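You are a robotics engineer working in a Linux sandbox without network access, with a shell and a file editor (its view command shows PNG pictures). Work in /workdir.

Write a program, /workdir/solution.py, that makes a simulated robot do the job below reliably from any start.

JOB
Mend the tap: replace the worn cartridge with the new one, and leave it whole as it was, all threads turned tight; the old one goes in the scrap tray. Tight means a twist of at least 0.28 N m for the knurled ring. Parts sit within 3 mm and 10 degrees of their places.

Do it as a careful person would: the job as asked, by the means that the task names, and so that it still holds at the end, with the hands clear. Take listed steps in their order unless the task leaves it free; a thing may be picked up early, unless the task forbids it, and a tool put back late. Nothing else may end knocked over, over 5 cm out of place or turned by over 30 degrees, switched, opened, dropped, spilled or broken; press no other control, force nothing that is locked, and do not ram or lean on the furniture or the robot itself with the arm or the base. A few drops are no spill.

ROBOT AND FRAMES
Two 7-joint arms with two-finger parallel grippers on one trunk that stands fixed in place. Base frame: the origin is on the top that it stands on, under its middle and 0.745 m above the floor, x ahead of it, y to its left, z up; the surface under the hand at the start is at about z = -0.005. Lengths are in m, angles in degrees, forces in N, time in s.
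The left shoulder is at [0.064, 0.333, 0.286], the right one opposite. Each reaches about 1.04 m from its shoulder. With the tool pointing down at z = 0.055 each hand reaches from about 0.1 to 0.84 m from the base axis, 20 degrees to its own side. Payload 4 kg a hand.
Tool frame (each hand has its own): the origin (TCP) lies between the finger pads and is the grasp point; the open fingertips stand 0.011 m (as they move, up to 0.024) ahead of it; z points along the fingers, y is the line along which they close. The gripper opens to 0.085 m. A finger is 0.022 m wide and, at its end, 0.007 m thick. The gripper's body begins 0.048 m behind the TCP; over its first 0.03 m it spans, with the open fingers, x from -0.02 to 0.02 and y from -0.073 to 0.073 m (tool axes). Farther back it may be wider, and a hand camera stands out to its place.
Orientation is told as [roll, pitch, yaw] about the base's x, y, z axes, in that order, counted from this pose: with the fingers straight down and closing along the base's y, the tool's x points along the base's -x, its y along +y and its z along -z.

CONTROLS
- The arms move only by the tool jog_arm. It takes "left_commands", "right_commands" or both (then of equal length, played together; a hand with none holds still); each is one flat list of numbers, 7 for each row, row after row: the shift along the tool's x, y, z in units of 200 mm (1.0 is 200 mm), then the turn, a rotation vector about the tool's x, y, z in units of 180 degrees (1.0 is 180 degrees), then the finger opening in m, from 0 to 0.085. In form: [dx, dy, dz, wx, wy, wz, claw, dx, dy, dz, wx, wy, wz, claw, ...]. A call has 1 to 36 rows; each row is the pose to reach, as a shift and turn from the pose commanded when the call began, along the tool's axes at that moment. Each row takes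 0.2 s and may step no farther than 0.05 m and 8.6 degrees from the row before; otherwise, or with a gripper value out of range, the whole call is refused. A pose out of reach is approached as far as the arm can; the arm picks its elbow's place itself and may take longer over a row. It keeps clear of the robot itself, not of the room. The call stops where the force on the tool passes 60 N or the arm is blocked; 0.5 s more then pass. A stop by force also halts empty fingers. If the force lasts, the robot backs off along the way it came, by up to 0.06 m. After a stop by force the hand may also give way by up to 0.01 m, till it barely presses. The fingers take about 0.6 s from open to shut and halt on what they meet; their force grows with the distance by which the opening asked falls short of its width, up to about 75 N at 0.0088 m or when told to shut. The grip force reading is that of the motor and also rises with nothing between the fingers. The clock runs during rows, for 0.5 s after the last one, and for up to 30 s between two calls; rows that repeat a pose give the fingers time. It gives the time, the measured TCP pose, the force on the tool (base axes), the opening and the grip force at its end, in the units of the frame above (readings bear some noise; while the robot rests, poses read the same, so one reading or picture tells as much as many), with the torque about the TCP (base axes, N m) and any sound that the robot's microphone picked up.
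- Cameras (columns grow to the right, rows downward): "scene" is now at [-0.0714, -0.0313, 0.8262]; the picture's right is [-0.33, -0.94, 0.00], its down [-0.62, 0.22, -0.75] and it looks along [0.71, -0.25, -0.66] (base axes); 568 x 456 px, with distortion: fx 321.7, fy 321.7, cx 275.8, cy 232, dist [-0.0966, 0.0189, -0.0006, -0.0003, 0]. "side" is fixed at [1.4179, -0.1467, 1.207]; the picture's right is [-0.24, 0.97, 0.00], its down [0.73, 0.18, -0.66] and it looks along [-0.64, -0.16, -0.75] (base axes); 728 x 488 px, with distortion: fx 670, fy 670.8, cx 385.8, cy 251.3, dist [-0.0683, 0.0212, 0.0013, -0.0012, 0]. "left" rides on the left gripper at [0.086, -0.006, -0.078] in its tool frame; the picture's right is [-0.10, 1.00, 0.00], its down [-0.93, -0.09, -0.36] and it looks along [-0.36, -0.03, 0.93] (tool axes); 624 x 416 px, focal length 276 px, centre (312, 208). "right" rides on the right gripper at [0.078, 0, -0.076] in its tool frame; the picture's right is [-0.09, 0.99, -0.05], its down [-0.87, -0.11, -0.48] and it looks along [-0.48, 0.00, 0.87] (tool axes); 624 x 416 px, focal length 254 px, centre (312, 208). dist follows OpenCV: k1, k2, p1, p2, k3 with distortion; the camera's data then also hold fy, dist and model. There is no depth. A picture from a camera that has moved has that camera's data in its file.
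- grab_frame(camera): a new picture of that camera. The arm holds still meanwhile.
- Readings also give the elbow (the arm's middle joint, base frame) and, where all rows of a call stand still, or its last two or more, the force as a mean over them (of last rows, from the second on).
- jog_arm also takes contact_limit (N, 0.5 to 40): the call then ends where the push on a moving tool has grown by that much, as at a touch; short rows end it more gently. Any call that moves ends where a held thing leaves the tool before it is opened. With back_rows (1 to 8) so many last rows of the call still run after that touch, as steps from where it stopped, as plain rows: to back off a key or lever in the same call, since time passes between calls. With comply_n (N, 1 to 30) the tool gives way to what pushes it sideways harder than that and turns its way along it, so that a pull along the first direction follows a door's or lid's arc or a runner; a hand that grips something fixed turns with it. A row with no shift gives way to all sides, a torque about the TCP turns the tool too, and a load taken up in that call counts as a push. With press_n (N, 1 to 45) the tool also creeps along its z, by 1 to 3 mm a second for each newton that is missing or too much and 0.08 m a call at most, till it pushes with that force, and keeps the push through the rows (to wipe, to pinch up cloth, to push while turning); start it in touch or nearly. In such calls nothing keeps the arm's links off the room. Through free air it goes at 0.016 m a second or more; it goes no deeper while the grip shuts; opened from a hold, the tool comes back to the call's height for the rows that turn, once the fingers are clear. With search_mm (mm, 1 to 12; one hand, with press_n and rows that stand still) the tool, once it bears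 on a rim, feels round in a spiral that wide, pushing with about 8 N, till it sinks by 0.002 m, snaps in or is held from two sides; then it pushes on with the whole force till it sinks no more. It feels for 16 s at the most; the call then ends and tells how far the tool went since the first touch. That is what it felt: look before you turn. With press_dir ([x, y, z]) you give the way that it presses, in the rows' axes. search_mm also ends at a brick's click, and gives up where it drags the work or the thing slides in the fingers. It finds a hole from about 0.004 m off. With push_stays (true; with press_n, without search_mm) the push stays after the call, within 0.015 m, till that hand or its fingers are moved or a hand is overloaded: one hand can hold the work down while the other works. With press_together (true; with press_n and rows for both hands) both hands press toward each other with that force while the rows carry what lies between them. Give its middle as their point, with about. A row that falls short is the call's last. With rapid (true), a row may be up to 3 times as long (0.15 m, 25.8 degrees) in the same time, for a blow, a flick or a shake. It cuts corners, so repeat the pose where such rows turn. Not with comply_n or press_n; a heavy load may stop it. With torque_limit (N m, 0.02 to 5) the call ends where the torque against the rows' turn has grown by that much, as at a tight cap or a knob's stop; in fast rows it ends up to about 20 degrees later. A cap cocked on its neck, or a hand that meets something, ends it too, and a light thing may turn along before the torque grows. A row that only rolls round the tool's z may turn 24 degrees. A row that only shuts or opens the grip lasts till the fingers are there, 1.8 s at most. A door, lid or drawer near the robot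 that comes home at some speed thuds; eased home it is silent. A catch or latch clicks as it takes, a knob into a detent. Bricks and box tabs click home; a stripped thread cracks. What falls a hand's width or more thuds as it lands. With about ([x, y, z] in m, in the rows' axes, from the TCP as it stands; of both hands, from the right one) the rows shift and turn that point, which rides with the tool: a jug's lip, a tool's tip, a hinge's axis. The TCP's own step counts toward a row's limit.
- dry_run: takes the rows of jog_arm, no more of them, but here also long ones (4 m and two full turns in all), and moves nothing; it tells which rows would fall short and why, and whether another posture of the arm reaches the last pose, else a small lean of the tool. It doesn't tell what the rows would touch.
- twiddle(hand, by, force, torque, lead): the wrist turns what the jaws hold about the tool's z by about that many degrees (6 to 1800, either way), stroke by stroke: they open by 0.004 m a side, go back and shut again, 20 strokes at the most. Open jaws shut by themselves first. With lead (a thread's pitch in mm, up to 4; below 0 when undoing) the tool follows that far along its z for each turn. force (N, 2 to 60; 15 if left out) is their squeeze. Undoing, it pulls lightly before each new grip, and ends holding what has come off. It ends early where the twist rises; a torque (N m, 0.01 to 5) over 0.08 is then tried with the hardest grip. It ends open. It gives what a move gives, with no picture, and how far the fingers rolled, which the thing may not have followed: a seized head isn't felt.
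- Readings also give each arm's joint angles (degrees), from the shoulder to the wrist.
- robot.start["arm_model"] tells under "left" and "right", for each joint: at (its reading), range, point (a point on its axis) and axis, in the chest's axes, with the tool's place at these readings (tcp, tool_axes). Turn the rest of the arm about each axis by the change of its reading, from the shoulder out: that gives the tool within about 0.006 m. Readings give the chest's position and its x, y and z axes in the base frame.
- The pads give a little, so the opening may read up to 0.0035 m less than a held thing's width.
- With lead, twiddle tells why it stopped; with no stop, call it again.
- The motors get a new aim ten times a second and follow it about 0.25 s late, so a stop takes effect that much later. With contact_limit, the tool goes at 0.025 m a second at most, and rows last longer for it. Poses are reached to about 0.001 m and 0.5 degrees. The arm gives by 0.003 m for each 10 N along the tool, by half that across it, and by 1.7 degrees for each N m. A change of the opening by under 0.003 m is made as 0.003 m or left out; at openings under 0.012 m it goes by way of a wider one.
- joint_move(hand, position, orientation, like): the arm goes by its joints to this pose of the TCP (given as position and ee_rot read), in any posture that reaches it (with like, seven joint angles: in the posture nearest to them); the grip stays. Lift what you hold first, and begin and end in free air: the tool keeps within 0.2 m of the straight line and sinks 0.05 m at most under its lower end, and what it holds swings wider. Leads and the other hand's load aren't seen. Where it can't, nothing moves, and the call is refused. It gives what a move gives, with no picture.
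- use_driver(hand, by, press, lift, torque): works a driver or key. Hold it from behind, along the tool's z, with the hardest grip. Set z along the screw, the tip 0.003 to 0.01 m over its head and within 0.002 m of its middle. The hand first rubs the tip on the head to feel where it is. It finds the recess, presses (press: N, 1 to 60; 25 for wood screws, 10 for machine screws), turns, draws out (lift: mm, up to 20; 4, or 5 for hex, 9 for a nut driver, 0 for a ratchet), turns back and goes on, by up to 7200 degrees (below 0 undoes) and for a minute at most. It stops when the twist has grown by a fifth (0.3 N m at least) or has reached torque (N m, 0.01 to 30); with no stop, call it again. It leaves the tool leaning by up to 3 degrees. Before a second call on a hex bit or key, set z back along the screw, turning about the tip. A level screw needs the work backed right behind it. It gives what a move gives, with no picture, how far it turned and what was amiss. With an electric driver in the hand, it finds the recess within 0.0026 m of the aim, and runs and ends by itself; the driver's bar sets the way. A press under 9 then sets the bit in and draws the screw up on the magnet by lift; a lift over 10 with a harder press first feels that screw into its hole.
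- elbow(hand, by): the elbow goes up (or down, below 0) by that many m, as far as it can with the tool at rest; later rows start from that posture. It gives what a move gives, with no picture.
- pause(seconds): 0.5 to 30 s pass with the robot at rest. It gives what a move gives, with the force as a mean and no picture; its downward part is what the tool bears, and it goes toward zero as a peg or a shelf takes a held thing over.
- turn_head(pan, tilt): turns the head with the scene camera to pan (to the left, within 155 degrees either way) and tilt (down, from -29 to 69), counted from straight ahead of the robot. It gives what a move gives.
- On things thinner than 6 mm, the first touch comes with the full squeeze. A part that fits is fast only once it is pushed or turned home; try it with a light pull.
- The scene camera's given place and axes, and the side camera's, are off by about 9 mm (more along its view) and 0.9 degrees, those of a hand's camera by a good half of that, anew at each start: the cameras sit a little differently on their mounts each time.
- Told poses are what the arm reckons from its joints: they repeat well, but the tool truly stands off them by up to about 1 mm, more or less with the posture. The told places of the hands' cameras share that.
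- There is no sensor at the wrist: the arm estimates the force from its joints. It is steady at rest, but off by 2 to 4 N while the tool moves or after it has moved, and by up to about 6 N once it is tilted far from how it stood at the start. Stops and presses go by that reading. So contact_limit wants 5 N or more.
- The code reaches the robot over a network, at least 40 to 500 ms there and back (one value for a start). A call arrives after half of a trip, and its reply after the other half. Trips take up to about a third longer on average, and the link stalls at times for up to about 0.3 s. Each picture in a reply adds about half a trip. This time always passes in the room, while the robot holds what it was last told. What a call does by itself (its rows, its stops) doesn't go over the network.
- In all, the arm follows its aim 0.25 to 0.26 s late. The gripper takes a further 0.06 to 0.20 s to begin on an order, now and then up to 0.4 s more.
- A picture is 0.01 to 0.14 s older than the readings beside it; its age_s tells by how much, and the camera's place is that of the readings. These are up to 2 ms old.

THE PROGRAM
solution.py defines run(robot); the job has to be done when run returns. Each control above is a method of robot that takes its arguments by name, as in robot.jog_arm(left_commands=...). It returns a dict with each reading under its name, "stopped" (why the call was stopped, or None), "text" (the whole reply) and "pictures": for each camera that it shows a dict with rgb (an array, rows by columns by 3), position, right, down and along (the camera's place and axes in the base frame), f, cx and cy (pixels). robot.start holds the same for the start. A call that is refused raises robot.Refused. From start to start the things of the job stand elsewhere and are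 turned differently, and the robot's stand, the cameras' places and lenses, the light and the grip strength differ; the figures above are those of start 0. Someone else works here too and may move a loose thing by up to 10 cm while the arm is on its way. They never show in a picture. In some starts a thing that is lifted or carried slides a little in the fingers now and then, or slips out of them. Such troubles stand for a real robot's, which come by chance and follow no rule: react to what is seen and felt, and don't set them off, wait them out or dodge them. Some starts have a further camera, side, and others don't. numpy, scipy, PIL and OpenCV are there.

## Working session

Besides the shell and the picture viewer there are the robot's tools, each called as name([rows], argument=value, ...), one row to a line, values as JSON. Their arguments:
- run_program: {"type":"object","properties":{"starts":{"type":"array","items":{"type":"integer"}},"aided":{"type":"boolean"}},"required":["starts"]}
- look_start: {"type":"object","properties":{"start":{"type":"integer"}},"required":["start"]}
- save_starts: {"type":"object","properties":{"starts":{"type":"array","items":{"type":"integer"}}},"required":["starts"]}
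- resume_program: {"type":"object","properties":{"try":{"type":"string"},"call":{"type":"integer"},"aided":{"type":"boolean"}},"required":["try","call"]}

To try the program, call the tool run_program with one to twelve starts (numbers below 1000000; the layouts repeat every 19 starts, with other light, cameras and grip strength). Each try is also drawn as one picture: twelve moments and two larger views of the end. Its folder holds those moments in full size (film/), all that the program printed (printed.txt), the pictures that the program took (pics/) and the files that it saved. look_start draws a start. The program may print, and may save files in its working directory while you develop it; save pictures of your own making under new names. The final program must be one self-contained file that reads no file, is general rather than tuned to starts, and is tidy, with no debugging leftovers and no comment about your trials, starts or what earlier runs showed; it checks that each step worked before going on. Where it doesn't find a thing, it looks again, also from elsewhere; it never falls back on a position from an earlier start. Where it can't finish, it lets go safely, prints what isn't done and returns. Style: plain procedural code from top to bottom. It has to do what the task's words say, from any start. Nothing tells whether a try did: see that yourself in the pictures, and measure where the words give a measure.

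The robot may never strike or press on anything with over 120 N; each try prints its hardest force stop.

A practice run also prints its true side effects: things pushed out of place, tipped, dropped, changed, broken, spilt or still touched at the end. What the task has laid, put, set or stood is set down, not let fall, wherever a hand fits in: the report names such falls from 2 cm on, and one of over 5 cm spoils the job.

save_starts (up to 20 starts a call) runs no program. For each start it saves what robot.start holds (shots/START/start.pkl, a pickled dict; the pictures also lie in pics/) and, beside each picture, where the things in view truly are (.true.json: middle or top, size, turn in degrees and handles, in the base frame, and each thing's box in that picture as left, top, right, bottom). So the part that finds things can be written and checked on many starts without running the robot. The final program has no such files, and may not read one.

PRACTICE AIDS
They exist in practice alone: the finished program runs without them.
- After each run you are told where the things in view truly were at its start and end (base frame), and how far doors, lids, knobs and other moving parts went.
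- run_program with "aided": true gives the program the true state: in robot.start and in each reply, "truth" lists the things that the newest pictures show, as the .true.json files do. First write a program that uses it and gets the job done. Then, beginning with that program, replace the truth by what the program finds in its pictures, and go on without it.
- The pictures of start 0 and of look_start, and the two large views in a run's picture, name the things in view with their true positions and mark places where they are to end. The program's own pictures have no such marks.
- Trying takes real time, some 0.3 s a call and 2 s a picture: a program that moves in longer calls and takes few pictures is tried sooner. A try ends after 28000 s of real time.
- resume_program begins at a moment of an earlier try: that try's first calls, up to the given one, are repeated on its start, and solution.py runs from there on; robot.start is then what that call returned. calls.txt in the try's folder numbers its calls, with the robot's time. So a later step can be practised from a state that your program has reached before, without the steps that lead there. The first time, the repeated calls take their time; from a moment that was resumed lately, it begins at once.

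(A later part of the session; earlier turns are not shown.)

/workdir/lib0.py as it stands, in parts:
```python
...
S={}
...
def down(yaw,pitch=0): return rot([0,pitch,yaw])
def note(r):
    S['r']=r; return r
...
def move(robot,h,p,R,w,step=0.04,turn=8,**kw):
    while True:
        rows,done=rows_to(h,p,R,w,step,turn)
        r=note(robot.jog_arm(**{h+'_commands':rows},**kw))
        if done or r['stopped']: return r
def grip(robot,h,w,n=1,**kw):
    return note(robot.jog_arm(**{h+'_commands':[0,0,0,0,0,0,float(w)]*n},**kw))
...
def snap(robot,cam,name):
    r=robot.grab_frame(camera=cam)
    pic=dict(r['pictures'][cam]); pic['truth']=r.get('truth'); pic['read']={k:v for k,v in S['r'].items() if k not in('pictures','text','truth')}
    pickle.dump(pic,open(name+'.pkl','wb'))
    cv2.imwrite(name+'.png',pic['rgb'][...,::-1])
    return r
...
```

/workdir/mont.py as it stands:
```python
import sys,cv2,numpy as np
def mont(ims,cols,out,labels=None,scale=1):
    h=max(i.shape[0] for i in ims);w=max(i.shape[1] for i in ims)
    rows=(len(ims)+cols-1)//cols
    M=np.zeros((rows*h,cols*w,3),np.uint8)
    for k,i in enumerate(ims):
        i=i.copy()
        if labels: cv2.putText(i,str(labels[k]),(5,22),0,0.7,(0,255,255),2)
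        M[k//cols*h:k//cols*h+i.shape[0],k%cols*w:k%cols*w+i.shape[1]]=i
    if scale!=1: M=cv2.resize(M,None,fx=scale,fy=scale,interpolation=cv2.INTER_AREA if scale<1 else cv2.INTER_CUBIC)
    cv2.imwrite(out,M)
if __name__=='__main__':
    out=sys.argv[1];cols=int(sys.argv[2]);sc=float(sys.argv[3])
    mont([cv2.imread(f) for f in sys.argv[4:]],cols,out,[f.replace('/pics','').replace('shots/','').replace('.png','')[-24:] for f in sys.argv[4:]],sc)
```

resume_program(try="runs/003_start2", call=32, aided=true)

```text
start 2: the program ran to its end; ended at 230 s after 22 calls; force stops 0; side effects: mixer was pushed out of place; the hand isn't clear of mixer cartridge worn; picture: runs/004_start2/film.png
truly, at the start (base frame, m): new cartridge middle [0.576, 0.22, 0.039], turned 103.0 degrees; chrome dome middle [0.423, -0.022, 0.123], turned 100.0 degrees; tap lever middle [0.453, -0.017, 0.148], turned 100.0 degrees; scrap tray top [0.356, 0.231, 0.009], turned 79.0 degrees; mixer tap middle [0.456, -0.016, 0.059], turned 100.0 degrees; tap leaflet middle [0.154, 0.057, 0.121], turned 91.0 degrees; tap repair board middle [0.455, -0.016, 0.002], turned 90.0 degrees; scrap tray middle [0.356, 0.231, 0.016], turned 79.0 degrees
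truly, at the end (base frame, m): new cartridge middle [0.576, 0.22, 0.039], turned 103.0 degrees; knurled ring middle [0.437, -0.015, 0.122], turned -141.0 degrees; chrome dome middle [0.394, -0.261, 0.015], turned 100.0 degrees; tap lever middle [0.454, -0.167, 0.019], turned 100.0 degrees; worn cartridge middle [0.435, -0.016, 0.113], turned -84.0 degrees; scrap tray top [0.356, 0.231, 0.009], turned 79.0 degrees; mixer tap middle [0.404, -0.019, 0.059], turned -84.0 degrees; tap repair board middle [0.455, -0.016, 0.002], turned 90.0 degrees; tap leaflet middle [0.154, 0.057, 0.121], turned 91.0 degrees; scrap tray middle [0.356, 0.231, 0.016], turned 79.0 degrees
 0.119], 'size': [0.038, 0.038, 0.017], 'yaw': 41.0, 'tilt': 0, 'foot_top_z': [0.111, 0.127]}
tw t 141.8 p [0.4234, -0.0217, 0.1408] [1.0, 0.1, 11.3] F [0.0, -0.4, -0.4] T [0.02, 0.16, 0.14] w 0.0568 0.2  {'fingers rolled': -180.0, 'strokes': 2}
      {'name': 'knurled ring', 'centre': [0.423, -0.022, 0.12], 'size': [0.038, 0.038, 0.017], 'yaw': -138.0, 'tilt': 0, 'foot_top_z': [0.112, 0.128]}
tw t 163.0 p [0.4222, -0.0223, 0.1418] [0.0, 1.0, 11.3] F [0.4, 1.3, 0.7] T [-0.14, 0.11, 0.16] w 0.0568 0.0  {'fingers rolled': -180.0, 'strokes': 2}
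      {'name': 'knurled ring', 'centre': [0.422, -0.022, 0.121], 'size': [0.038, 0.038, 0.017], 'yaw': 42.0, 'tilt': 0, 'foot_top_z': [0.112, 0.129]}
tw t 184.5 p [0.4212, -0.0226, 0.1425] [-1.6, 0.4, 11.2] F [0.8, -0.2, -1.8] T [0.21, 0.06, 0.07] w 0.0556 0.0  {'fingers rolled': -180.0, 'strokes': 2}
      {'name': 'knurled ring', 'centre': [0.422, -0.023, 0.121], 'size': [0.038, 0.038, 0.017], 'yaw': -138.0, 'tilt': 0, 'foot_top_z': [0.113, 0.13]}
tw t 206.7 p [0.4219, -0.0218, 0.1433] [-2.6, 0.0, 10.8] F [0.6, 0.1, 0.4] T [0.16, 0.1, 0.12] w 0.0568 0.2  {'fingers rolled': -180.0, 'strokes': 2}
      {'name': 'knurled ring', 'centre': [0.421, -0.023, 0.122], 'size': [0.038, 0.038, 0.017], 'yaw': 41.0, 'tilt': 0, 'foot_top_z': [0.113, 0.13]}
tw t 229.8 p [0.4319, -0.0161, 0.144] [-0.5, -1.1, 9.4] F [0.3, -0.3, -1.6] T [0.11, 0.06, 0.1] w 0.0568 0.1  {'fingers rolled': -180.0, 'strokes': 2}
      {'name': 'knurled ring', 'centre': [0.437, -0.015, 0.122], 'size': [0.038, 0.038, 0.017], 'yaw': -141.0, 'tilt': 0, 'foot_top_z': [0.113, 0.13]}
      {'name': 'new cartridge', 'centre': [0.576, 0.22, 0.039], 'size': [0.033, 0.035, 0.068], 'yaw': 103.0, 'tilt': 0, 'foot_top_z': [0.005, 0.073]}
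      {'name': 'knurled ring', 'centre': [0.437, -0.015, 0.122], 'size': [0.038, 0.038, 0.017], 'yaw': -141.0, 'tilt': 0, 'foot_top_z': [0.113, 0.13]}
      {'name': 'chrome dome', 'centre': [0.394, -0.261, 0.015], 'size': [0.045, 0.045, 0.019], 'yaw': 100.0, 'tilt': 0, 'foot_top_z': [0.005, 0.024]}
      {'name': 'tap lever', 'centre': [0.454, -0.167, 0.019], 'size': [0.039, 0.1, 0.027], 'yaw': 100.0, 'tilt': 0, 'foot_top_z': [0.005, 0.032]}
      {'name': 'worn cartridge', 'centre': [0.435, -0.016, 0.113], 'size': [0.033, 0.035, 0.068], 'yaw': -84.0, 'tilt': 0, 'foot_top_z': [0.079, 0.147]}
      {'name': 'mixer tap', 'centre': [0.404, -0.019, 0.059], 'size': [0.188, 0.16, 0.108], 'yaw': -84.0, 'tilt': 0, 'foot_top_z': [0.005, 0.113]}
```

```bash
cd /workdir; grep -v -E "^(left|right|chest|head)" runs/004_start2/printed.txt | head -18 | cut -c1-220; python3 mont.py tmp/a.png 2 1.3 runs/004_start2/a?.png
```

```text
up t 40.1 p [0.4233, -0.0211, 0.2021] [-0.4, 0.0, 9.7] F [0.0, -0.5, -2.0] T [-0.03, -0.06, 0.0] w 0.0452 63.8  
pre t 43.9 p [0.3922, -0.2611, 0.0397] [0.1, 0.0, 10.1] F [-0.5, -0.2, 0.0] T [-0.01, 0.08, 0.16] w 0.0452 63.0  
set t 46.2 p [0.3934, -0.2613, 0.0275] [0.2, 0.1, 10.0] F [0.1, -0.1, 0.3] T [0.08, 0.12, 0.05] w 0.0452 63.5 stopped in row 9 (right hand): the force on the tool changed by as much as was asked; the commanded pose now l
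open t 47.3 p [0.3934, -0.2613, 0.0274] [0.2, 0.1, 10.0] F [0.3, -0.2, 0.0] T [0.05, 0.12, 0.05] w 0.0601 0.1  
      {'name': 'chrome dome', 'centre': [0.394, -0.261, 0.015], 'size': [0.045, 0.045, 0.019], 'yaw': 100.0, 'tilt': 0, 'foot_top_z': [0.005, 0.024]}
      {'name': 'knurled ring', 'centre': [0.424, -0.022, 0.117], 'size': [0.038, 0.038, 0.017], 'yaw': -140.0, 'tilt': 0, 'foot_top_z': [0.109, 0.125]}
at t 56.1 p [0.4226, -0.0215, 0.1374] [0.1, 0.1, 9.9] F [-0.2, 0.5, 0.3] T [-0.03, -0.05, 0.14] w 0.0501 0.1  
tw t 77.7 p [0.424, -0.0213, 0.1387] [-0.2, 0.2, 10.5] F [-0.3, 0.6, 0.2] T [0.07, 0.08, 0.19] w 0.0568 0.2  {'fingers rolled': -180.0, 'strokes': 2}
      {'name': 'knurled ring', 'centre': [0.424, -0.022, 0.118], 'size': [0.038, 0.038, 0.017], 'yaw': 41.0, 'tilt': 0, 'foot_top_z': [0.11, 0.126]}
clock: 77.7
fingers rolled: -180.0
strokes: 2
tw t 99.5 p [0.4242, -0.0212, 0.1391] [-0.4, -0.4, 10.7] F [1.0, -1.0, 0.0] T [0.23, 0.11, 0.09] w 0.0568 0.1  {'fingers rolled': -180.0, 'strokes': 2}
      {'name': 'knurled ring', 'centre': [0.424, -0.022, 0.119], 'size': [0.038, 0.038, 0.017], 'yaw': -139.0, 'tilt': 0, 'foot_top_z': [0.11, 0.127]}
tw t 120.7 p [0.4238, -0.0212, 0.1399] [0.3, -0.8, 11.0] F [0.0, -0.3, -1.5] T [0.12, 0.0, 0.16] w 0.0568 0.0  {'fingers rolled': -180.0, 'strokes': 2}
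      {'name': 'knurled ring', 'centre': [0.424, -0.022, 0.119], 'size': [0.038, 0.038, 0.017], 'yaw': 41.0, 'tilt': 0, 'foot_top_z': [0.111, 0.127]}
tw t 141.8 p [0.4234, -0.0217, 0.1408] [1.0, 0.1, 11.3] F [0.0, -0.4, -0.4] T [0.02, 0.16, 0.14] w 0.0568 0.2  {'fingers rolled': -180.0, 'strokes': 2}
      {'name': 'knurled ring', 'centre': [0.423, -0.022, 0.12], 'size': [0.038, 0.038, 0.017], 'yaw': -138.0, 'tilt': 0, 'foot_top_z': [0.112, 0.128]}
```

View /workdir/tmp/a.png

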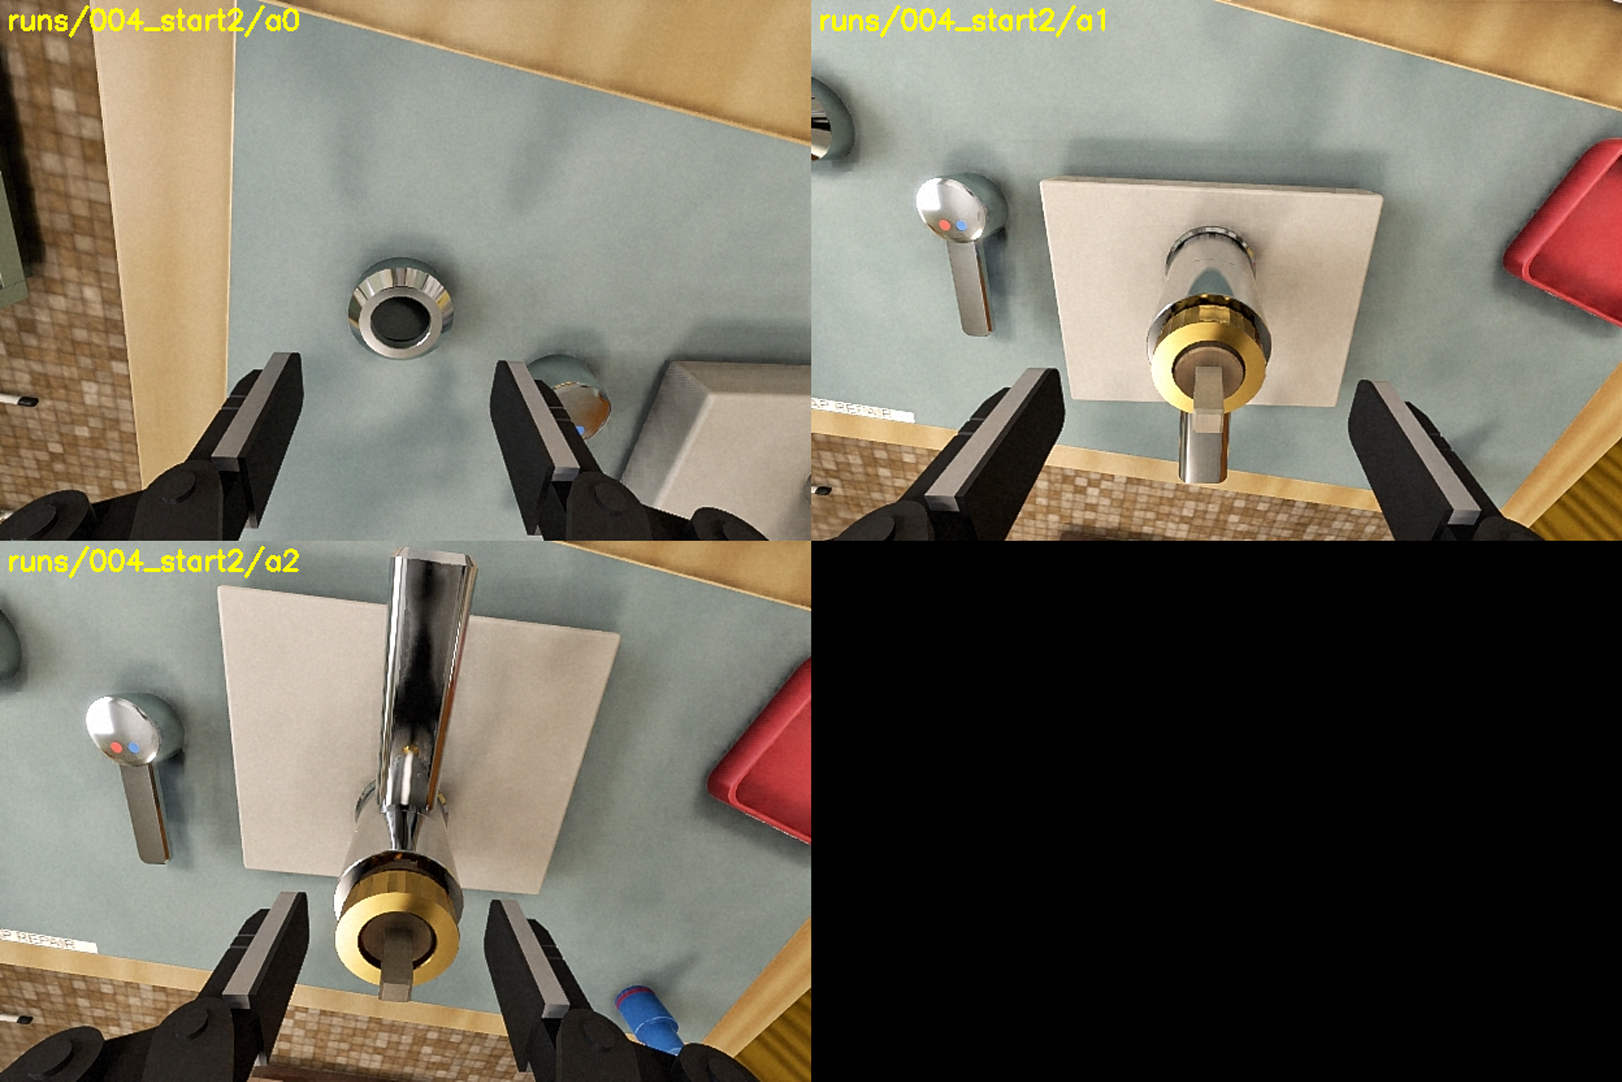

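```bash
cd /workdir && grep -n -B2 -m1 twiddle runs/004_start2/calls.txt; cat >> lib0.py <<'E'
def tell(r,names=('lever','dome','ring','cartridge','mixer')):
    print('      ',[(t['name'][:7],t['centre'],t['yaw'],t['tilt']) for t in r.get('truth') or [] if any(n in t['name'] for n in names)])
def show(tag,h,names=None):
    r=S['r']
    ex={k:v for k,v in r.items() if not k.startswith(('left','right','chest','head','stopped')) and k not in('pictures','text','truth','stopped','clock','arm_model')}
    s=' '.join(map(str,[tag,'t',r['clock'],'p',r[h+'_position'],r[h+'_ee_rot'],'F',r[h+'_contact_force'],'T',r[h+'_torque'],'w',r[h+'_gripper_width'],r[h+'_finger_force'],(r['stopped'] or '')[:90],ex or '',
      [(t['name'][:4],t['centre'],t['yaw'],t['tilt']) for t in r.get('truth') or [] if any(n in t['name'] for n in names)] if names else '']))
    print(s.replace(', ',' '))
def jog(robot,h,rows,**kw):
    return note(robot.jog_arm(**{h+'_commands':[float(x) for r in rows for x in (r[0]/.2,r[1]/.2,r[2]/.2,r[3]/180,r[4]/180,r[5]/180,r[6])]},**kw))
E
cat > e1.py <<'E'
def run(robot):
    note(robot.pause(seconds=0.5)); 
    h='right'; N=['ring','mixer']
    grip(robot,h,0.0); show('grip',h,N)
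    tot=0
    for s in range(5):
        for k in range(6):
            if s==0 and k==0:
                for j in range(9):
                    jog(robot,h,[[0,0,0,0,0,-2 if j<5 else -8.75,0]]); show('brk',h,N)
            else:
                jog(robot,h,[[0,0,-0.0015/16*i,0,0,-22.5*i,0] for i in (1,2)]); 
            tot+=45
            show('tot %d'%tot,h,N)
            if tot>=810 and k%2==1:
                jog(robot,h,[[0,0,-0.003,0,0,0,0]]); show('  pull',h,N)
                if S['r']['right_contact_force'][2]>-4.5:
                    jog(robot,h,[[0,0,-0.003,0,0,0,0]]); show('  pull2',h,N)
                    if S['r']['right_contact_force'][2]>-6:
                        jog(robot,h,[[0,0,-0.01*i,0,0,0,0] for i in range(1,5)]); show('  off',h,N)
                        snap(robot,h,'a0'); return
                    jog(robot,h,[[0,0,0.003,0,0,0,0]])
                jog(robot,h,[[0,0,0.003,0,0,0,0]])
        grip(robot,h,0.05)
        jog(robot,h,[[0,0,0,0,0,22.5*i,0.05] for i in range(1,13)]); show('back',h,N)
        grip(robot,h,0.0); show('grip',h,N)
E
cat lib0.py e1.py > solution.py
```

```text
44-44 54.7 s grab_frame
45-45 56.1 s jog_arm
46:46 77.7 s twiddle
```

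resume_program(try="runs/004_start2", call=45, aided=true)

```text
start 2: the program ran to its end; ended at 153 s after 70 calls; force stops 0; side effects: mixer nut is still touched; picture: runs/005_start2/film.png
truly, at the start (base frame, m): new cartridge middle [0.576, 0.22, 0.039], turned 103.0 degrees; chrome dome middle [0.423, -0.022, 0.123], turned 100.0 degrees; tap lever middle [0.453, -0.017, 0.148], turned 100.0 degrees; scrap tray top [0.356, 0.231, 0.009], turned 79.0 degrees; mixer tap middle [0.456, -0.016, 0.059], turned 100.0 degrees; tap leaflet middle [0.154, 0.057, 0.121], turned 91.0 degrees; tap repair board middle [0.455, -0.016, 0.002], turned 90.0 degrees; scrap tray middle [0.356, 0.231, 0.016], turned 79.0 degrees
truly, at the end (base frame, m): new cartridge middle [0.576, 0.22, 0.039], turned 103.0 degrees; knurled ring middle [0.415, -0.023, 0.168], turned -51.0 degrees; chrome dome middle [0.394, -0.261, 0.015], turned 100.0 degrees; tap lever middle [0.454, -0.167, 0.019], turned 100.0 degrees; worn cartridge middle [0.419, -0.023, 0.113], turned 103.0 degrees; scrap tray top [0.356, 0.231, 0.009], turned 79.0 degrees; mixer tap middle [0.45, -0.016, 0.059], turned 103.0 degrees; tap repair board middle [0.455, -0.016, 0.002], turned 90.0 degrees; tap leaflet middle [0.154, 0.057, 0.121], turned 91.0 degrees; scrap tray middle [0.356, 0.231, 0.016], turned 79.0 degrees
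24 0.121] 39.0 0) ('mixe' [0.45 -0.016 0.059] 103.0 0)]
grip t 135.7 p [0.4176 -0.0236 0.141] [0.0 0.5 -171.7] F [-1.6 -2.8 0.6] T [0.04 -0.16 0.13] w 0.038 62.7   [('knur' [0.418 -0.024 0.121] 39.0 0) ('mixe' [0.45 -0.016 0.059] 103.0 0)]
tot 1125 t 136.9 p [0.4176 -0.0237 0.1412] [0.0 0.4 -126.6] F [-0.7 -2.1 -1.6] T [-0.06 0.07 0.17] w 0.038 63.0   [('knur' [0.418 -0.023 0.121] 84.0 0) ('mixe' [0.45 -0.016 0.059] 103.0 0)]
tot 1170 t 138.1 p [0.4177 -0.0234 0.1414] [0.3 -0.1 -81.4] F [1.2 -5.7 0.6] T [0.13 1.07 0.08] w 0.038 62.8   [('knur' [0.418 -0.023 0.121] 129.0 0) ('mixe' [0.45 -0.016 0.059] 103.0 0)]
  pull t 139.0 p [0.4175 -0.0232 0.1414] [0.2 0.0 -81.4] F [-0.8 -2.8 -3.2] T [-0.18 0.13 0.18] w 0.038 62.5   [('knur' [0.417 -0.023 0.121] 129.0 0) ('mixe' [0.45 -0.016 0.059] 103.0 0)]
  pull2 t 139.9 p [0.4173 -0.0231 0.1414] [0.2 0.0 -81.8] F [0.1 0.6 -14.5] T [-0.13 0.15 0.28] w 0.038 62.7   [('knur' [0.417 -0.023 0.121] 129.0 0) ('mixe' [0.449 -0.016 0.059] 103.0 0)]
tot 1215 t 143.0 p [0.4179 -0.0229 0.1414] [0.2 -0.1 -36.8] F [-1.5 -1.6 -1.7] T [0.07 0.26 0.11] w 0.038 63.3   [('knur' [0.417 -0.023 0.121] 174.0 0) ('mixe' [0.449 -0.016 0.059] 103.0 0)]
tot 1260 t 144.3 p [0.418 -0.0226 0.1416] [0.0 -0.3 8.2] F [0.6 -1.8 0.0] T [0.24 0.22 -0.07] w 0.038 63.0   [('knur' [0.417 -0.023 0.121] -141.0 0) ('mixe' [0.449 -0.016 0.059] 103.0 0)]
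  pull t 145.2 p [0.4178 -0.0234 0.1415] [0.2 -0.2 8.2] F [-1.7 0.2 -6.4] T [-0.01 -0.09 0.01] w 0.038 63.0   [('knur' [0.417 -0.024 0.121] -141.0 0) ('mixe' [0.449 -0.016 0.059] 103.0 0)]
tot 1305 t 147.4 p [0.4171 -0.0221 0.142] [-0.1 -0.3 53.1] F [0.8 -2.0 -3.3] T [0.14 0.36 0.09] w 0.038 62.4   [('knur' [0.417 -0.023 0.122] -96.0 0) ('mixe' [0.449 -0.015 0.059] 103.0 0)]
tot 1350 t 149.3 p [0.4182 -0.0225 0.1424] [-0.6 -0.4 98.3] F [-1.7 0.3 -0.6] T [0.11 -0.21 0.03] w 0.038 63.1   [('knur' [0.418 -0.023 0.122] -51.0 1) ('mixe' [0.45 -0.016 0.059] 103.0 0)]
  pull t 150.3 p [0.418 -0.0226 0.1445] [-0.6 0.0 98.2] F [-0.3 1.8 -1.1] T [-0.12 0.02 0.1] w 0.038 62.4   [('knur' [0.418 -0.023 0.124] -51.0 1) ('mixe' [0.45 -0.016 0.059] 103.0 0)]
  pull2 t 151.2 p [0.4174 -0.0225 0.1478] [-0.7 0.1 98.2] F [0.1 0.7 -0.9] T [-0.12 -0.02 0.07] w 0.038 62.8   [('knur' [0.418 -0.023 0.128] -51.0 1) ('mixe' [0.45 -0.016 0.059] 103.0 0)]
  off t 152.8 p [0.4147 -0.0226 0.1879] [-0.6 0.1 98.2] F [0.4 -0.7 -0.5] T [0.22 0.12 0.03] w 0.038 62.8   [('knur' [0.415 -0.023 0.168] -51.0 1) ('mixe' [0.45 -0.016 0.059] 103.0 0)]
```

```bash
cd /workdir; sed -e "s/('knur'//; s/('mixe'//; s/ w 0.038 6[0-9.]* *//" runs/005_start2/printed.txt | head -48 | cut -c1-200
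```

```text
grip t 59.1 p [0.4228 -0.022 0.1379] [0.1 0.1 9.9] F [-0.2 0.0 0.0] T [0.0 0.0 0.17][ [0.424 -0.022 0.117] -140.0 0)  [0.456 -0.016 0.059] 100.0 0)]
brk t 60.0 p [0.4228 -0.022 0.1379] [0.1 0.1 12.0] F [-0.8 -0.2 0.1] T [-0.01 -0.04 0.05][ [0.424 -0.022 0.117] -137.0 0)  [0.456 -0.016 0.059] 100.0 0)]
brk t 60.9 p [0.4228 -0.022 0.1379] [0.1 0.1 14.0] F [-0.1 -0.3 -0.5] T [-0.06 0.0 0.07][ [0.424 -0.022 0.117] -135.0 0)  [0.456 -0.016 0.059] 100.0 0)]
brk t 61.7 p [0.4228 -0.0221 0.1379] [0.1 0.1 15.9] F [0.9 0.1 0.2] T [0.01 0.2 0.13][ [0.424 -0.022 0.117] -134.0 0)  [0.456 -0.016 0.059] 100.0 0)]
brk t 62.6 p [0.4228 -0.0221 0.1379] [0.1 0.1 18.0] F [0.3 1.0 0.5] T [-0.23 0.1 0.09][ [0.424 -0.022 0.117] -131.0 0)  [0.456 -0.016 0.059] 100.0 0)]
brk t 63.5 p [0.4228 -0.0221 0.1379] [0.1 0.1 20.1] F [0.1 -0.5 0.7] T [-0.09 0.14 0.11][ [0.424 -0.022 0.117] -129.0 0)  [0.456 -0.016 0.059] 100.0 0)]
brk t 64.3 p [0.4232 -0.0222 0.138] [0.0 0.1 28.8] F [1.7 -2.2 0.2] T [0.24 0.11 0.09][ [0.424 -0.022 0.117] -121.0 0)  [0.456 -0.016 0.059] 100.0 0)]
brk t 65.2 p [0.4232 -0.0223 0.1381] [0.0 0.1 37.6] F [1.4 -2.2 1.1] T [0.04 0.14 0.08][ [0.424 -0.022 0.117] -112.0 0)  [0.456 -0.016 0.059] 100.0 0)]
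brk t 66.1 p [0.4234 -0.0224 0.1381] [0.0 0.1 46.3] F [-0.3 -2.8 -0.1] T [0.13 -0.15 -0.01][ [0.424 -0.022 0.117] -103.0 0)  [0.456 -0.016 0.059] 100.0 0)]
brk t 66.9 p [0.4235 -0.0225 0.1381] [0.0 0.1 54.9] F [2.1 -3.0 0.8] T [0.23 0.22 0.11][ [0.424 -0.022 0.117] -95.0 0)  [0.456 -0.016 0.059] 100.0 0)]
tot 45 t 66.9 p [0.4235 -0.0225 0.1381] [0.0 0.1 54.9] F [2.1 -3.0 0.8] T [0.23 0.22 0.11][ [0.424 -0.022 0.117] -95.0 0)  [0.456 -0.016 0.059] 100.0 0)]
tot 90 t 69.9 p [0.4213 -0.0214 0.1382] [0.0 0.1 97.2] F [-4.9 0.8 0.0] T [-0.22 -0.55 0.12][ [0.421 -0.021 0.117] -52.0 0)  [0.454 -0.015 0.059] 99.0 0)]
tot 135 t 70.9 p [0.4212 -0.0214 0.1382] [-0.1 0.2 97.4] F [2.7 -2.8 -0.7] T [0.59 0.83 0.0][ [0.421 -0.021 0.117] -52.0 0)  [0.454 -0.015 0.059] 99.0 0)]
tot 180 t 71.8 p [0.4211 -0.0215 0.1382] [-0.1 0.0 97.6] F [2.7 2.4 -0.1] T [-0.49 0.08 0.17][ [0.421 -0.021 0.117] -52.0 0)  [0.454 -0.015 0.059] 99.0 0)]
tot 225 t 72.7 p [0.4205 -0.0216 0.1382] [-0.1 0.0 97.9] F [6.9 -0.1 -0.7] T [0.26 0.61 0.1][ [0.42 -0.021 0.117] -52.0 0)  [0.453 -0.015 0.059] 100.0 0)]
tot 270 t 73.6 p [0.4204 -0.0217 0.1382] [-0.1 0.0 97.9] F [8.1 0.9 -0.9] T [0.17 0.48 0.13][ [0.42 -0.021 0.117] -52.0 0)  [0.453 -0.015 0.059] 100.0 0)]
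back t 79.4 p [0.4178 -0.0214 0.1381] [-0.4 0.6 -171.6] F [-0.5 1.4 0.2] T [-0.18 -0.06 0.16] w 0.0497 0.0   [ [0.42 -0.021 0.117] -52.0 0)  [0.453 -0.015 0.059] 100.0 0)]
grip t 81.1 p [0.4177 -0.0211 0.1382] [-0.4 0.6 -171.5] F [-1.1 3.6 0.4] T [0.15 0.15 0.17] w 0.0376 63.3   [ [0.42 -0.021 0.117] -51.0 0)  [0.453 -0.015 0.059] 100.0 0)]
tot 315 t 82.3 p [0.419 -0.0229 0.1386] [-0.4 0.6 -126.6] F [2.9 -1.7 0.0] T [0.4 0.52 -0.03] w 0.0376 63.1   [ [0.42 -0.021 0.118] -7.0 0)  [0.453 -0.015 0.059] 100.0 0)]
tot 360 t 83.5 p [0.4208 -0.0233 0.1388] [-0.3 0.4 -82.0] F [3.9 -2.0 -0.7] T [0.08 0.35 0.1] w 0.0376 63.0   [ [0.42 -0.021 0.118] 38.0 0)  [0.453 -0.015 0.059] 100.0 0)]
tot 405 t 84.7 p [0.4198 -0.0216 0.1389] [-0.3 0.1 -36.7] F [4.6 -0.2 0.8] T [-0.2 0.52 -0.02] w 0.0376 62.5   [ [0.418 -0.02 0.118] 83.0 0)  [0.45 -0.014 0.059] 101.0 0)]
tot 450 t 85.9 p [0.4177 -0.0209 0.1391] [-0.3 -0.3 8.3] F [0.9 4.7 -0.2] T [-0.8 0.18 0.04] w 0.0376 62.9   [ [0.415 -0.021 0.118] 128.0 0)  [0.448 -0.015 0.059] 101.0 0)]
tot 495 t 87.3 p [0.4163 -0.021 0.1392] [-0.4 -0.4 53.5] F [-1.7 0.2 -0.6] T [0.07 0.34 -0.06] w 0.0376 62.4   [ [0.415 -0.023 0.118] 173.0 0)  [0.447 -0.017 0.059] 102.0 0)]
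tot 540 t 88.9 p [0.4176 -0.023 0.1395] [-0.4 -0.2 98.4] F [-4.2 -0.1 -0.5] T [-0.3 0.1 0.1] w 0.0376 62.7   [ [0.418 -0.026 0.118] -142.0 0)  [0.45 -0.018 0.059] 103.0 0)]
back t 95.9 p [0.4181 -0.0222 0.139] [-0.2 0.4 -171.5] F [1.1 -0.6 -0.4] T [0.23 0.19 0.09] w 0.0497 0.0   [ [0.418 -0.026 0.118] -142.0 0)  [0.45 -0.018 0.059] 103.0 0)]
grip t 97.7 p [0.4184 -0.0257 0.1388] [0.2 0.3 -172.1] F [0.3 -4.7 -0.3] T [0.16 0.24 0.16][ [0.418 -0.026 0.118] -142.0 0)  [0.45 -0.018 0.059] 103.0 0)]
tot 585 t 98.9 p [0.4182 -0.0252 0.139] [0.2 0.3 -127.0] F [-1.0 -4.4 1.9] T [0.35 0.09 -0.06][ [0.418 -0.026 0.119] -97.0 0)  [0.45 -0.018 0.059] 103.0 0)]
tot 630 t 100.1 p [0.418 -0.0248 0.1393] [0.2 0.1 -81.7] F [0.6 -4.8 0.8] T [-0.01 0.1 0.16][ [0.418 -0.026 0.119] -51.0 0)  [0.45 -0.018 0.059] 103.0 0)]
tot 675 t 101.3 p [0.4175 -0.025 0.1394] [0.2 -0.1 -36.9] F [-1.2 -6.0 2.4] T [-0.02 0.11 0.05][ [0.418 -0.026 0.119] -6.0 0)  [0.45 -0.018 0.059] 103.0 0)]
tot 720 t 102.5 p [0.4172 -0.0243 0.1396] [0.0 -0.3 8.4] F [-2.0 -7.3 1.9] T [0.37 0.09 0.11][ [0.418 -0.024 0.119] 39.0 0)  [0.45 -0.017 0.059] 103.0 0)]
tot 765 t 103.9 p [0.4168 -0.023 0.1397] [0.2 -0.4 53.1] F [-3.9 0.2 2.2] T [-0.58 -0.13 0.12][ [0.417 -0.023 0.119] 83.0 0)  [0.449 -0.015 0.059] 103.0 0)]
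tot 810 t 105.9 p [0.4176 -0.0227 0.1401] [-0.1 -0.2 98.1] F [1.7 -1.1 -2.2] T [0.25 0.48 0.03] w 0.0376 63.7   [ [0.417 -0.022 0.12] 128.0 0)  [0.45 -0.015 0.059] 103.0 0)]
  pull t 106.8 p [0.4175 -0.0228 0.1401] [-0.1 -0.2 98.1] F [1.1 -0.3 -7.7] T [0.18 0.18 0.12] w 0.0376 62.5   [ [0.417 -0.022 0.12] 128.0 0)  [0.449 -0.015 0.059] 103.0 0)]
back t 113.4 p [0.4171 -0.0217 0.14] [-0.1 0.5 -171.7] F [0.2 0.3 -1.8] T [-0.04 -0.03 0.07] w 0.0497 0.1   [ [0.417 -0.022 0.12] 129.0 0)  [0.449 -0.015 0.059] 103.0 0)]
grip t 115.2 p [0.4176 -0.0225 0.1398] [-0.3 0.6 -171.9] F [0.2 0.4 -1.1] T [-0.01 0.02 0.03][ [0.417 -0.022 0.12] 129.0 0)  [0.449 -0.015 0.059] 103.0 0)]
tot 855 t 116.4 p [0.4176 -0.0223 0.1399] [0.0 0.5 -126.5] F [0.6 0.9 0.4] T [0.23 0.32 0.2][ [0.417 -0.023 0.12] 174.0 0)  [0.449 -0.015 0.059] 103.0 0)]
tot 900 t 117.6 p [0.4174 -0.0223 0.1401] [0.0 0.3 -81.6] F [-2.2 1.6 -0.2] T [0.09 0.23 0.07][ [0.417 -0.023 0.12] -141.0 0)  [0.45 -0.015 0.059] 103.0 0)]
  pull t 118.4 p [0.4173 -0.0224 0.1401] [0.0 0.3 -81.7] F [-1.0 3.1 -5.1] T [0.12 0.18 0.08][ [0.417 -0.023 0.12] -141.0 0)  [0.449 -0.016 0.059] 103.0 0)]
tot 945 t 120.6 p [0.4169 -0.0225 0.1404] [0.0 0.1 -36.7] F [-2.1 2.0 -1.3] T [-0.07 0.38 0.08][ [0.417 -0.023 0.12] -96.0 0)  [0.449 -0.016 0.059] 103.0 0)]
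tot 990 t 121.8 p [0.417 -0.0231 0.1406] [0.0 -0.1 8.5] F [-4.1 1.3 0.1] T [-0.06 0.22 0.08][ [0.417 -0.023 0.12] -51.0 0)  [0.449 -0.016 0.059] 103.0 0)]
  pull t 122.7 p [0.417 -0.0231 0.1406] [0.0 -0.1 8.5] F [-3.2 2.2 -5.9] T [-0.02 0.16 0.08][ [0.417 -0.023 0.12] -51.0 0)  [0.449 -0.016 0.059] 103.0 0)]
tot 1035 t 124.9 p [0.4174 -0.024 0.1406] [-0.1 -0.2 53.3] F [-2.5 -1.4 0.6] T [-0.04 0.56 0.09][ [0.418 -0.024 0.12] -6.0 0)  [0.45 -0.016 0.059] 103.0 0)]
tot 1080 t 126.5 p [0.4184 -0.0242 0.141] [-0.1 -0.1 98.3] F [-1.3 0.0 0.2] T [-0.21 0.16 0.15][ [0.418 -0.024 0.121] 39.0 0)  [0.45 -0.016 0.059] 103.0 0)]
  pull t 127.4 p [0.4184 -0.0242 0.141] [-0.1 -0.1 98.2] F [1.6 -1.2 -6.5] T [-0.13 0.02 0.21][ [0.418 -0.024 0.121] 39.0 0)  [0.45 -0.016 0.059] 103.0 0)]
back t 133.8 p [0.4177 -0.0214 0.1411] [-0.2 0.6 -172.0] F [0.6 0.8 -0.3] T [-0.11 0.08 0.02] w 0.0497 0.1   [ [0.418 -0.024 0.121] 39.0 0)  [0.45 -0.016 0.059] 103.0 0)]
grip t 135.7 p [0.4176 -0.0236 0.141] [0.0 0.5 -171.7] F [-1.6 -2.8 0.6] T [0.04 -0.16 0.13][ [0.418 -0.024 0.121] 39.0 0)  [0.45 -0.016 0.059] 103.0 0)]
tot 1125 t 136.9 p [0.4176 -0.0237 0.1412] [0.0 0.4 -126.6] F [-0.7 -2.1 -1.6] T [-0.06 0.07 0.17][ [0.418 -0.023 0.121] 84.0 0)  [0.45 -0.016 0.059] 103.0 0)]
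tot 1170 t 138.1 p [0.4177 -0.0234 0.1414] [0.3 -0.1 -81.4] F [1.2 -5.7 0.6] T [0.13 1.07 0.08][ [0.418 -0.023 0.121] 129.0 0)  [0.45 -0.016 0.059] 103.0 0)]
```

```bash
cd /workdir && tail -2 runs/005_start2/calls.txt; cat > e1.py <<'E'
def run(robot):
    note(robot.pause(seconds=0.5)); 
    h='right'; N=['worn','mixer']
    c=np.array([0.4175,-0.0232,0]); R=down(13)
    move(robot,h,[c[0],c[1],0.2],R,0.0)
    q=c+[0.06,-0.25,0]
    move(robot,h,[q[0],q[1],0.2],R,0.0)
    move(robot,h,[q[0],q[1],0.045],R,0.0); show('pre',h)
    move(robot,h,[q[0],q[1],0.02],R,0.0,step=0.002,contact_limit=6); show('set',h,['ring'])
    grip(robot,h,0.06); show('open',h,['ring'])
    move(robot,h,[q[0],q[1],0.06],R,0.06)
    snap(robot,h,'a1')
    move(robot,h,[q[0],q[1],0.2],R,0.085)
    move(robot,h,[c[0],c[1],0.2],R,0.085)
    move(robot,h,[c[0],c[1],0.142],R,0.06)
    tell(snap(robot,h,'a2'))
    grip(robot,h,0.0); show('grip',h,N)
    for k in range(6):
        jog(robot,h,[[0,0,-0.0015,0,0,0,0]]); show('pull',h,N)
    jog(robot,h,[[0,0,-0.01*i,0,0,0,0] for i in range(1,7)]); show('pull',h,N)
    snap(robot,h,'a3')
    move(robot,h,[0.356,0.231,0.2],R,0.0)
    move(robot,h,[0.356,0.231,0.085],R,0.0)
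    move(robot,h,[0.356,0.231,0.06],R,0.0,step=0.002,contact_limit=6); show('set',h,N)
    grip(robot,h,0.05); show('open',h,N)
    move(robot,h,[0.356,0.231,0.12],R,0.05)
    snap(robot,h,'a4')
    move(robot,h,[0.356,0.231,0.2],R,0.085)
    move(robot,h,[c[0]+0.05,c[1]+0.012,0.2],R,0.085)
    move(robot,h,[c[0]+0.05,c[1]+0.012,0.135],R,0.085)
    snap(robot,h,'a5')
    move(robot,h,[c[0],c[1],0.135],R,0.085)
    snap(robot,h,'a6')
    move(robot,h,[c[0],c[1],0.12],R,0.06)
    grip(robot,h,0.0); show('grip',h,['mixer'])
    for k in range(8):
        jog(robot,h,[[0,0,0,0,0,0.5,0]]); show('twist',h,['mixer'])
    for k in range(6):
        jog(robot,h,[[0,0,0,0,0,-1,0]]); show('twist',h,['mixer'])
    for k in range(6):
        jog(robot,h,[[0,0,-0.003,0,0,0,0]]); show('pull',h,['mixer'])
E
cat lib0.py e1.py > solution.py
```

```text
114 152.8 s jog_arm
115 153.0 s grab_frame
```

resume_program(try="runs/005_start2", call=114, aided=true)

```text
start 2: the program did not end by itself; ended at 25896 s after 23881 calls; force stops 0; side effects: mixer cartridge worn is still touched; picture: runs/006_start2/film.png
truly, at the start (base frame, m): new cartridge middle [0.576, 0.22, 0.039], turned 103.0 degrees; chrome dome middle [0.423, -0.022, 0.123], turned 100.0 degrees; tap lever middle [0.453, -0.017, 0.148], turned 100.0 degrees; scrap tray top [0.356, 0.231, 0.009], turned 79.0 degrees; mixer tap middle [0.456, -0.016, 0.059], turned 100.0 degrees; tap leaflet middle [0.154, 0.057, 0.121], turned 91.0 degrees; tap repair board middle [0.455, -0.016, 0.002], turned 90.0 degrees; scrap tray middle [0.356, 0.231, 0.016], turned 79.0 degrees
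truly, at the end (base frame, m): new cartridge middle [0.576, 0.22, 0.039], turned 103.0 degrees; knurled ring middle [0.476, -0.274, 0.013], turned -136.0 degrees; chrome dome middle [0.394, -0.261, 0.015], turned 100.0 degrees; tap lever middle [0.454, -0.167, 0.019], turned 100.0 degrees; worn cartridge middle [0.396, 0.073, 0.176], turned 103.0 degrees; scrap tray top [0.356, 0.231, 0.009], turned 79.0 degrees; mixer tap middle [0.45, -0.016, 0.059], turned 103.0 degrees; tap repair board middle [0.455, -0.016, 0.002], turned 90.0 degrees; scrap tray middle [0.356, 0.231, 0.016], turned 79.0 degrees; tap leaflet middle [0.154, 0.057, 0.121], turned 91.0 degrees
pre t 162.0 p [0.4765 -0.2737 0.046] [0.1 -0.1 13.2] F [-0.6 1.5 -1.2] T [-0.18 -0.03 0.12] w 0.038 62.7   
set t 164.4 p [0.477 -0.2736 0.0338] [0.0 0.0 13.2] F [0.7 -0.5 2.1] T [0.02 0.14 0.17] w 0.038 62.7 stopped in row 9 (right hand): the force on the tool changed by as much as was asked; the   [('knur' [0.476 -0.274 0.013] -136.0 0)]
open t 165.7 p [0.477 -0.2736 0.0337] [0.0 0.0 13.2] F [0.8 -0.6 1.7] T [0.02 0.13 0.17] w 0.0595 0.0   [('knur' [0.476 -0.274 0.013] -136.0 0)]
       [('new car', [0.576, 0.22, 0.039], 103.0, 0), ('knurled', [0.476, -0.274, 0.013], -136.0, 0), ('chrome ', [0.394, -0.261, 0.015], 100.0, 0), ('tap lev', [0.454, -0.167, 0.019], 100.0, 0), ('worn ca', [0.419, -0.023, 0.113], 103.0, 0), ('mixer t', [0.45, -0.016, 0.059], 103.0, 0)]
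grip t 174.1 p [0.4183 -0.0229 0.1422] [0.2 0.1 12.6] F [-0.7 0.5 -0.9] T [-0.12 -0.23 0.08] w 0.0224 63.9   [('worn' [0.419 -0.023 0.113] 103.0 0) ('mixe' [0.45 -0.016 0.059] 103.0 0)]
pull t 175.0 p [0.4183 -0.0229 0.1422] [0.2 0.1 12.6] F [-0.6 1.5 -3.3] T [-0.26 -0.25 0.04] w 0.0224 64.2   [('worn' [0.419 -0.023 0.113] 103.0 0) ('mixe' [0.45 -0.016 0.059] 103.0 0)]
pull t 175.9 p [0.4183 -0.0229 0.1422] [0.2 0.1 12.6] F [-0.1 2.0 -8.7] T [-0.14 -0.23 0.06] w 0.0224 63.2   [('worn' [0.419 -0.023 0.113] 103.0 0) ('mixe' [0.45 -0.016 0.059] 103.0 0)]
pull t 176.8 p [0.4183 -0.023 0.1422] [0.2 0.1 12.6] F [-0.2 2.0 -12.6] T [-0.16 -0.24 0.07] w 0.0224 63.5   [('worn' [0.419 -0.023 0.113] 103.0 0) ('mixe' [0.45 -0.016 0.059] 103.0 0)]
pull t 177.7 p [0.4182 -0.0231 0.1438] [0.3 0.1 12.6] F [0.4 1.1 -14.4] T [-0.14 -0.04 0.09] w 0.0224 63.6   [('worn' [0.419 -0.023 0.115] 103.0 0) ('mixe' [0.45 -0.016 0.059] 103.0 0)]
pull t 178.5 p [0.4184 -0.0231 0.1446] [0.3 0.1 12.6] F [0.7 0.6 -14.6] T [-0.11 0.04 0.09] w 0.0224 64.4   [('worn' [0.419 -0.023 0.116] 103.0 0) ('mixe' [0.45 -0.016 0.059] 103.0 0)]
pull t 179.4 p [0.4182 -0.0233 0.1466] [0.3 0.1 12.6] F [0.2 0.5 -15.3] T [-0.07 -0.01 0.12] w 0.0224 63.9   [('worn' [0.419 -0.023 0.118] 103.0 0) ('mixe' [0.45 -0.016 0.059] 103.0 0)]
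pull t 181.2 p [0.4176 -0.0229 0.2112] [0.3 0.0 12.6] F [0.6 0.1 -3.0] T [0.08 0.1 0.16] w 0.0224 63.7   [('worn' [0.419 -0.023 0.182] 103.0 0) ('mixe' [0.45 -0.016 0.059] 103.0 0)]
```

```bash
cd /workdir; ls runs/006_start2 runs/006_start2/film; sed -n 130,145p runs/006_start2/calls.txt; python3 mont.py tmp/a.png 2 1.2 runs/006_start2/a?.png runs/006_start2/film/11*
```

```text
runs/006_start2:
a1.pkl
a1.png
a2.pkl
a2.png
a3.pkl
a3.png
calls.txt
film
film.png
pics
printed.txt
solution.py

runs/006_start2/film:
00_55s.png
01_397s.png
02_1127s.png
03_2576s.png
04_4310s.png
05_6499s.png
06_8846s.png
07_12037s.png
08_14780s.png
09_18148s.png
10_21169s.png
11_25896s.png
130 176.8 s jog_arm
131 177.7 s jog_arm
132 178.5 s jog_arm
133 179.4 s jog_arm
134 181.2 s jog_arm
135 181.5 s grab_frame
136 183.0 s jog_arm
137 183.9 s jog_arm
138 185.2 s jog_arm
139 186.3 s jog_arm
140 187.3 s jog_arm
141 188.4 s jog_arm
142 189.5 s jog_arm
143 190.5 s jog_arm
144 191.6 s jog_arm
145 192.7 s jog_arm
```

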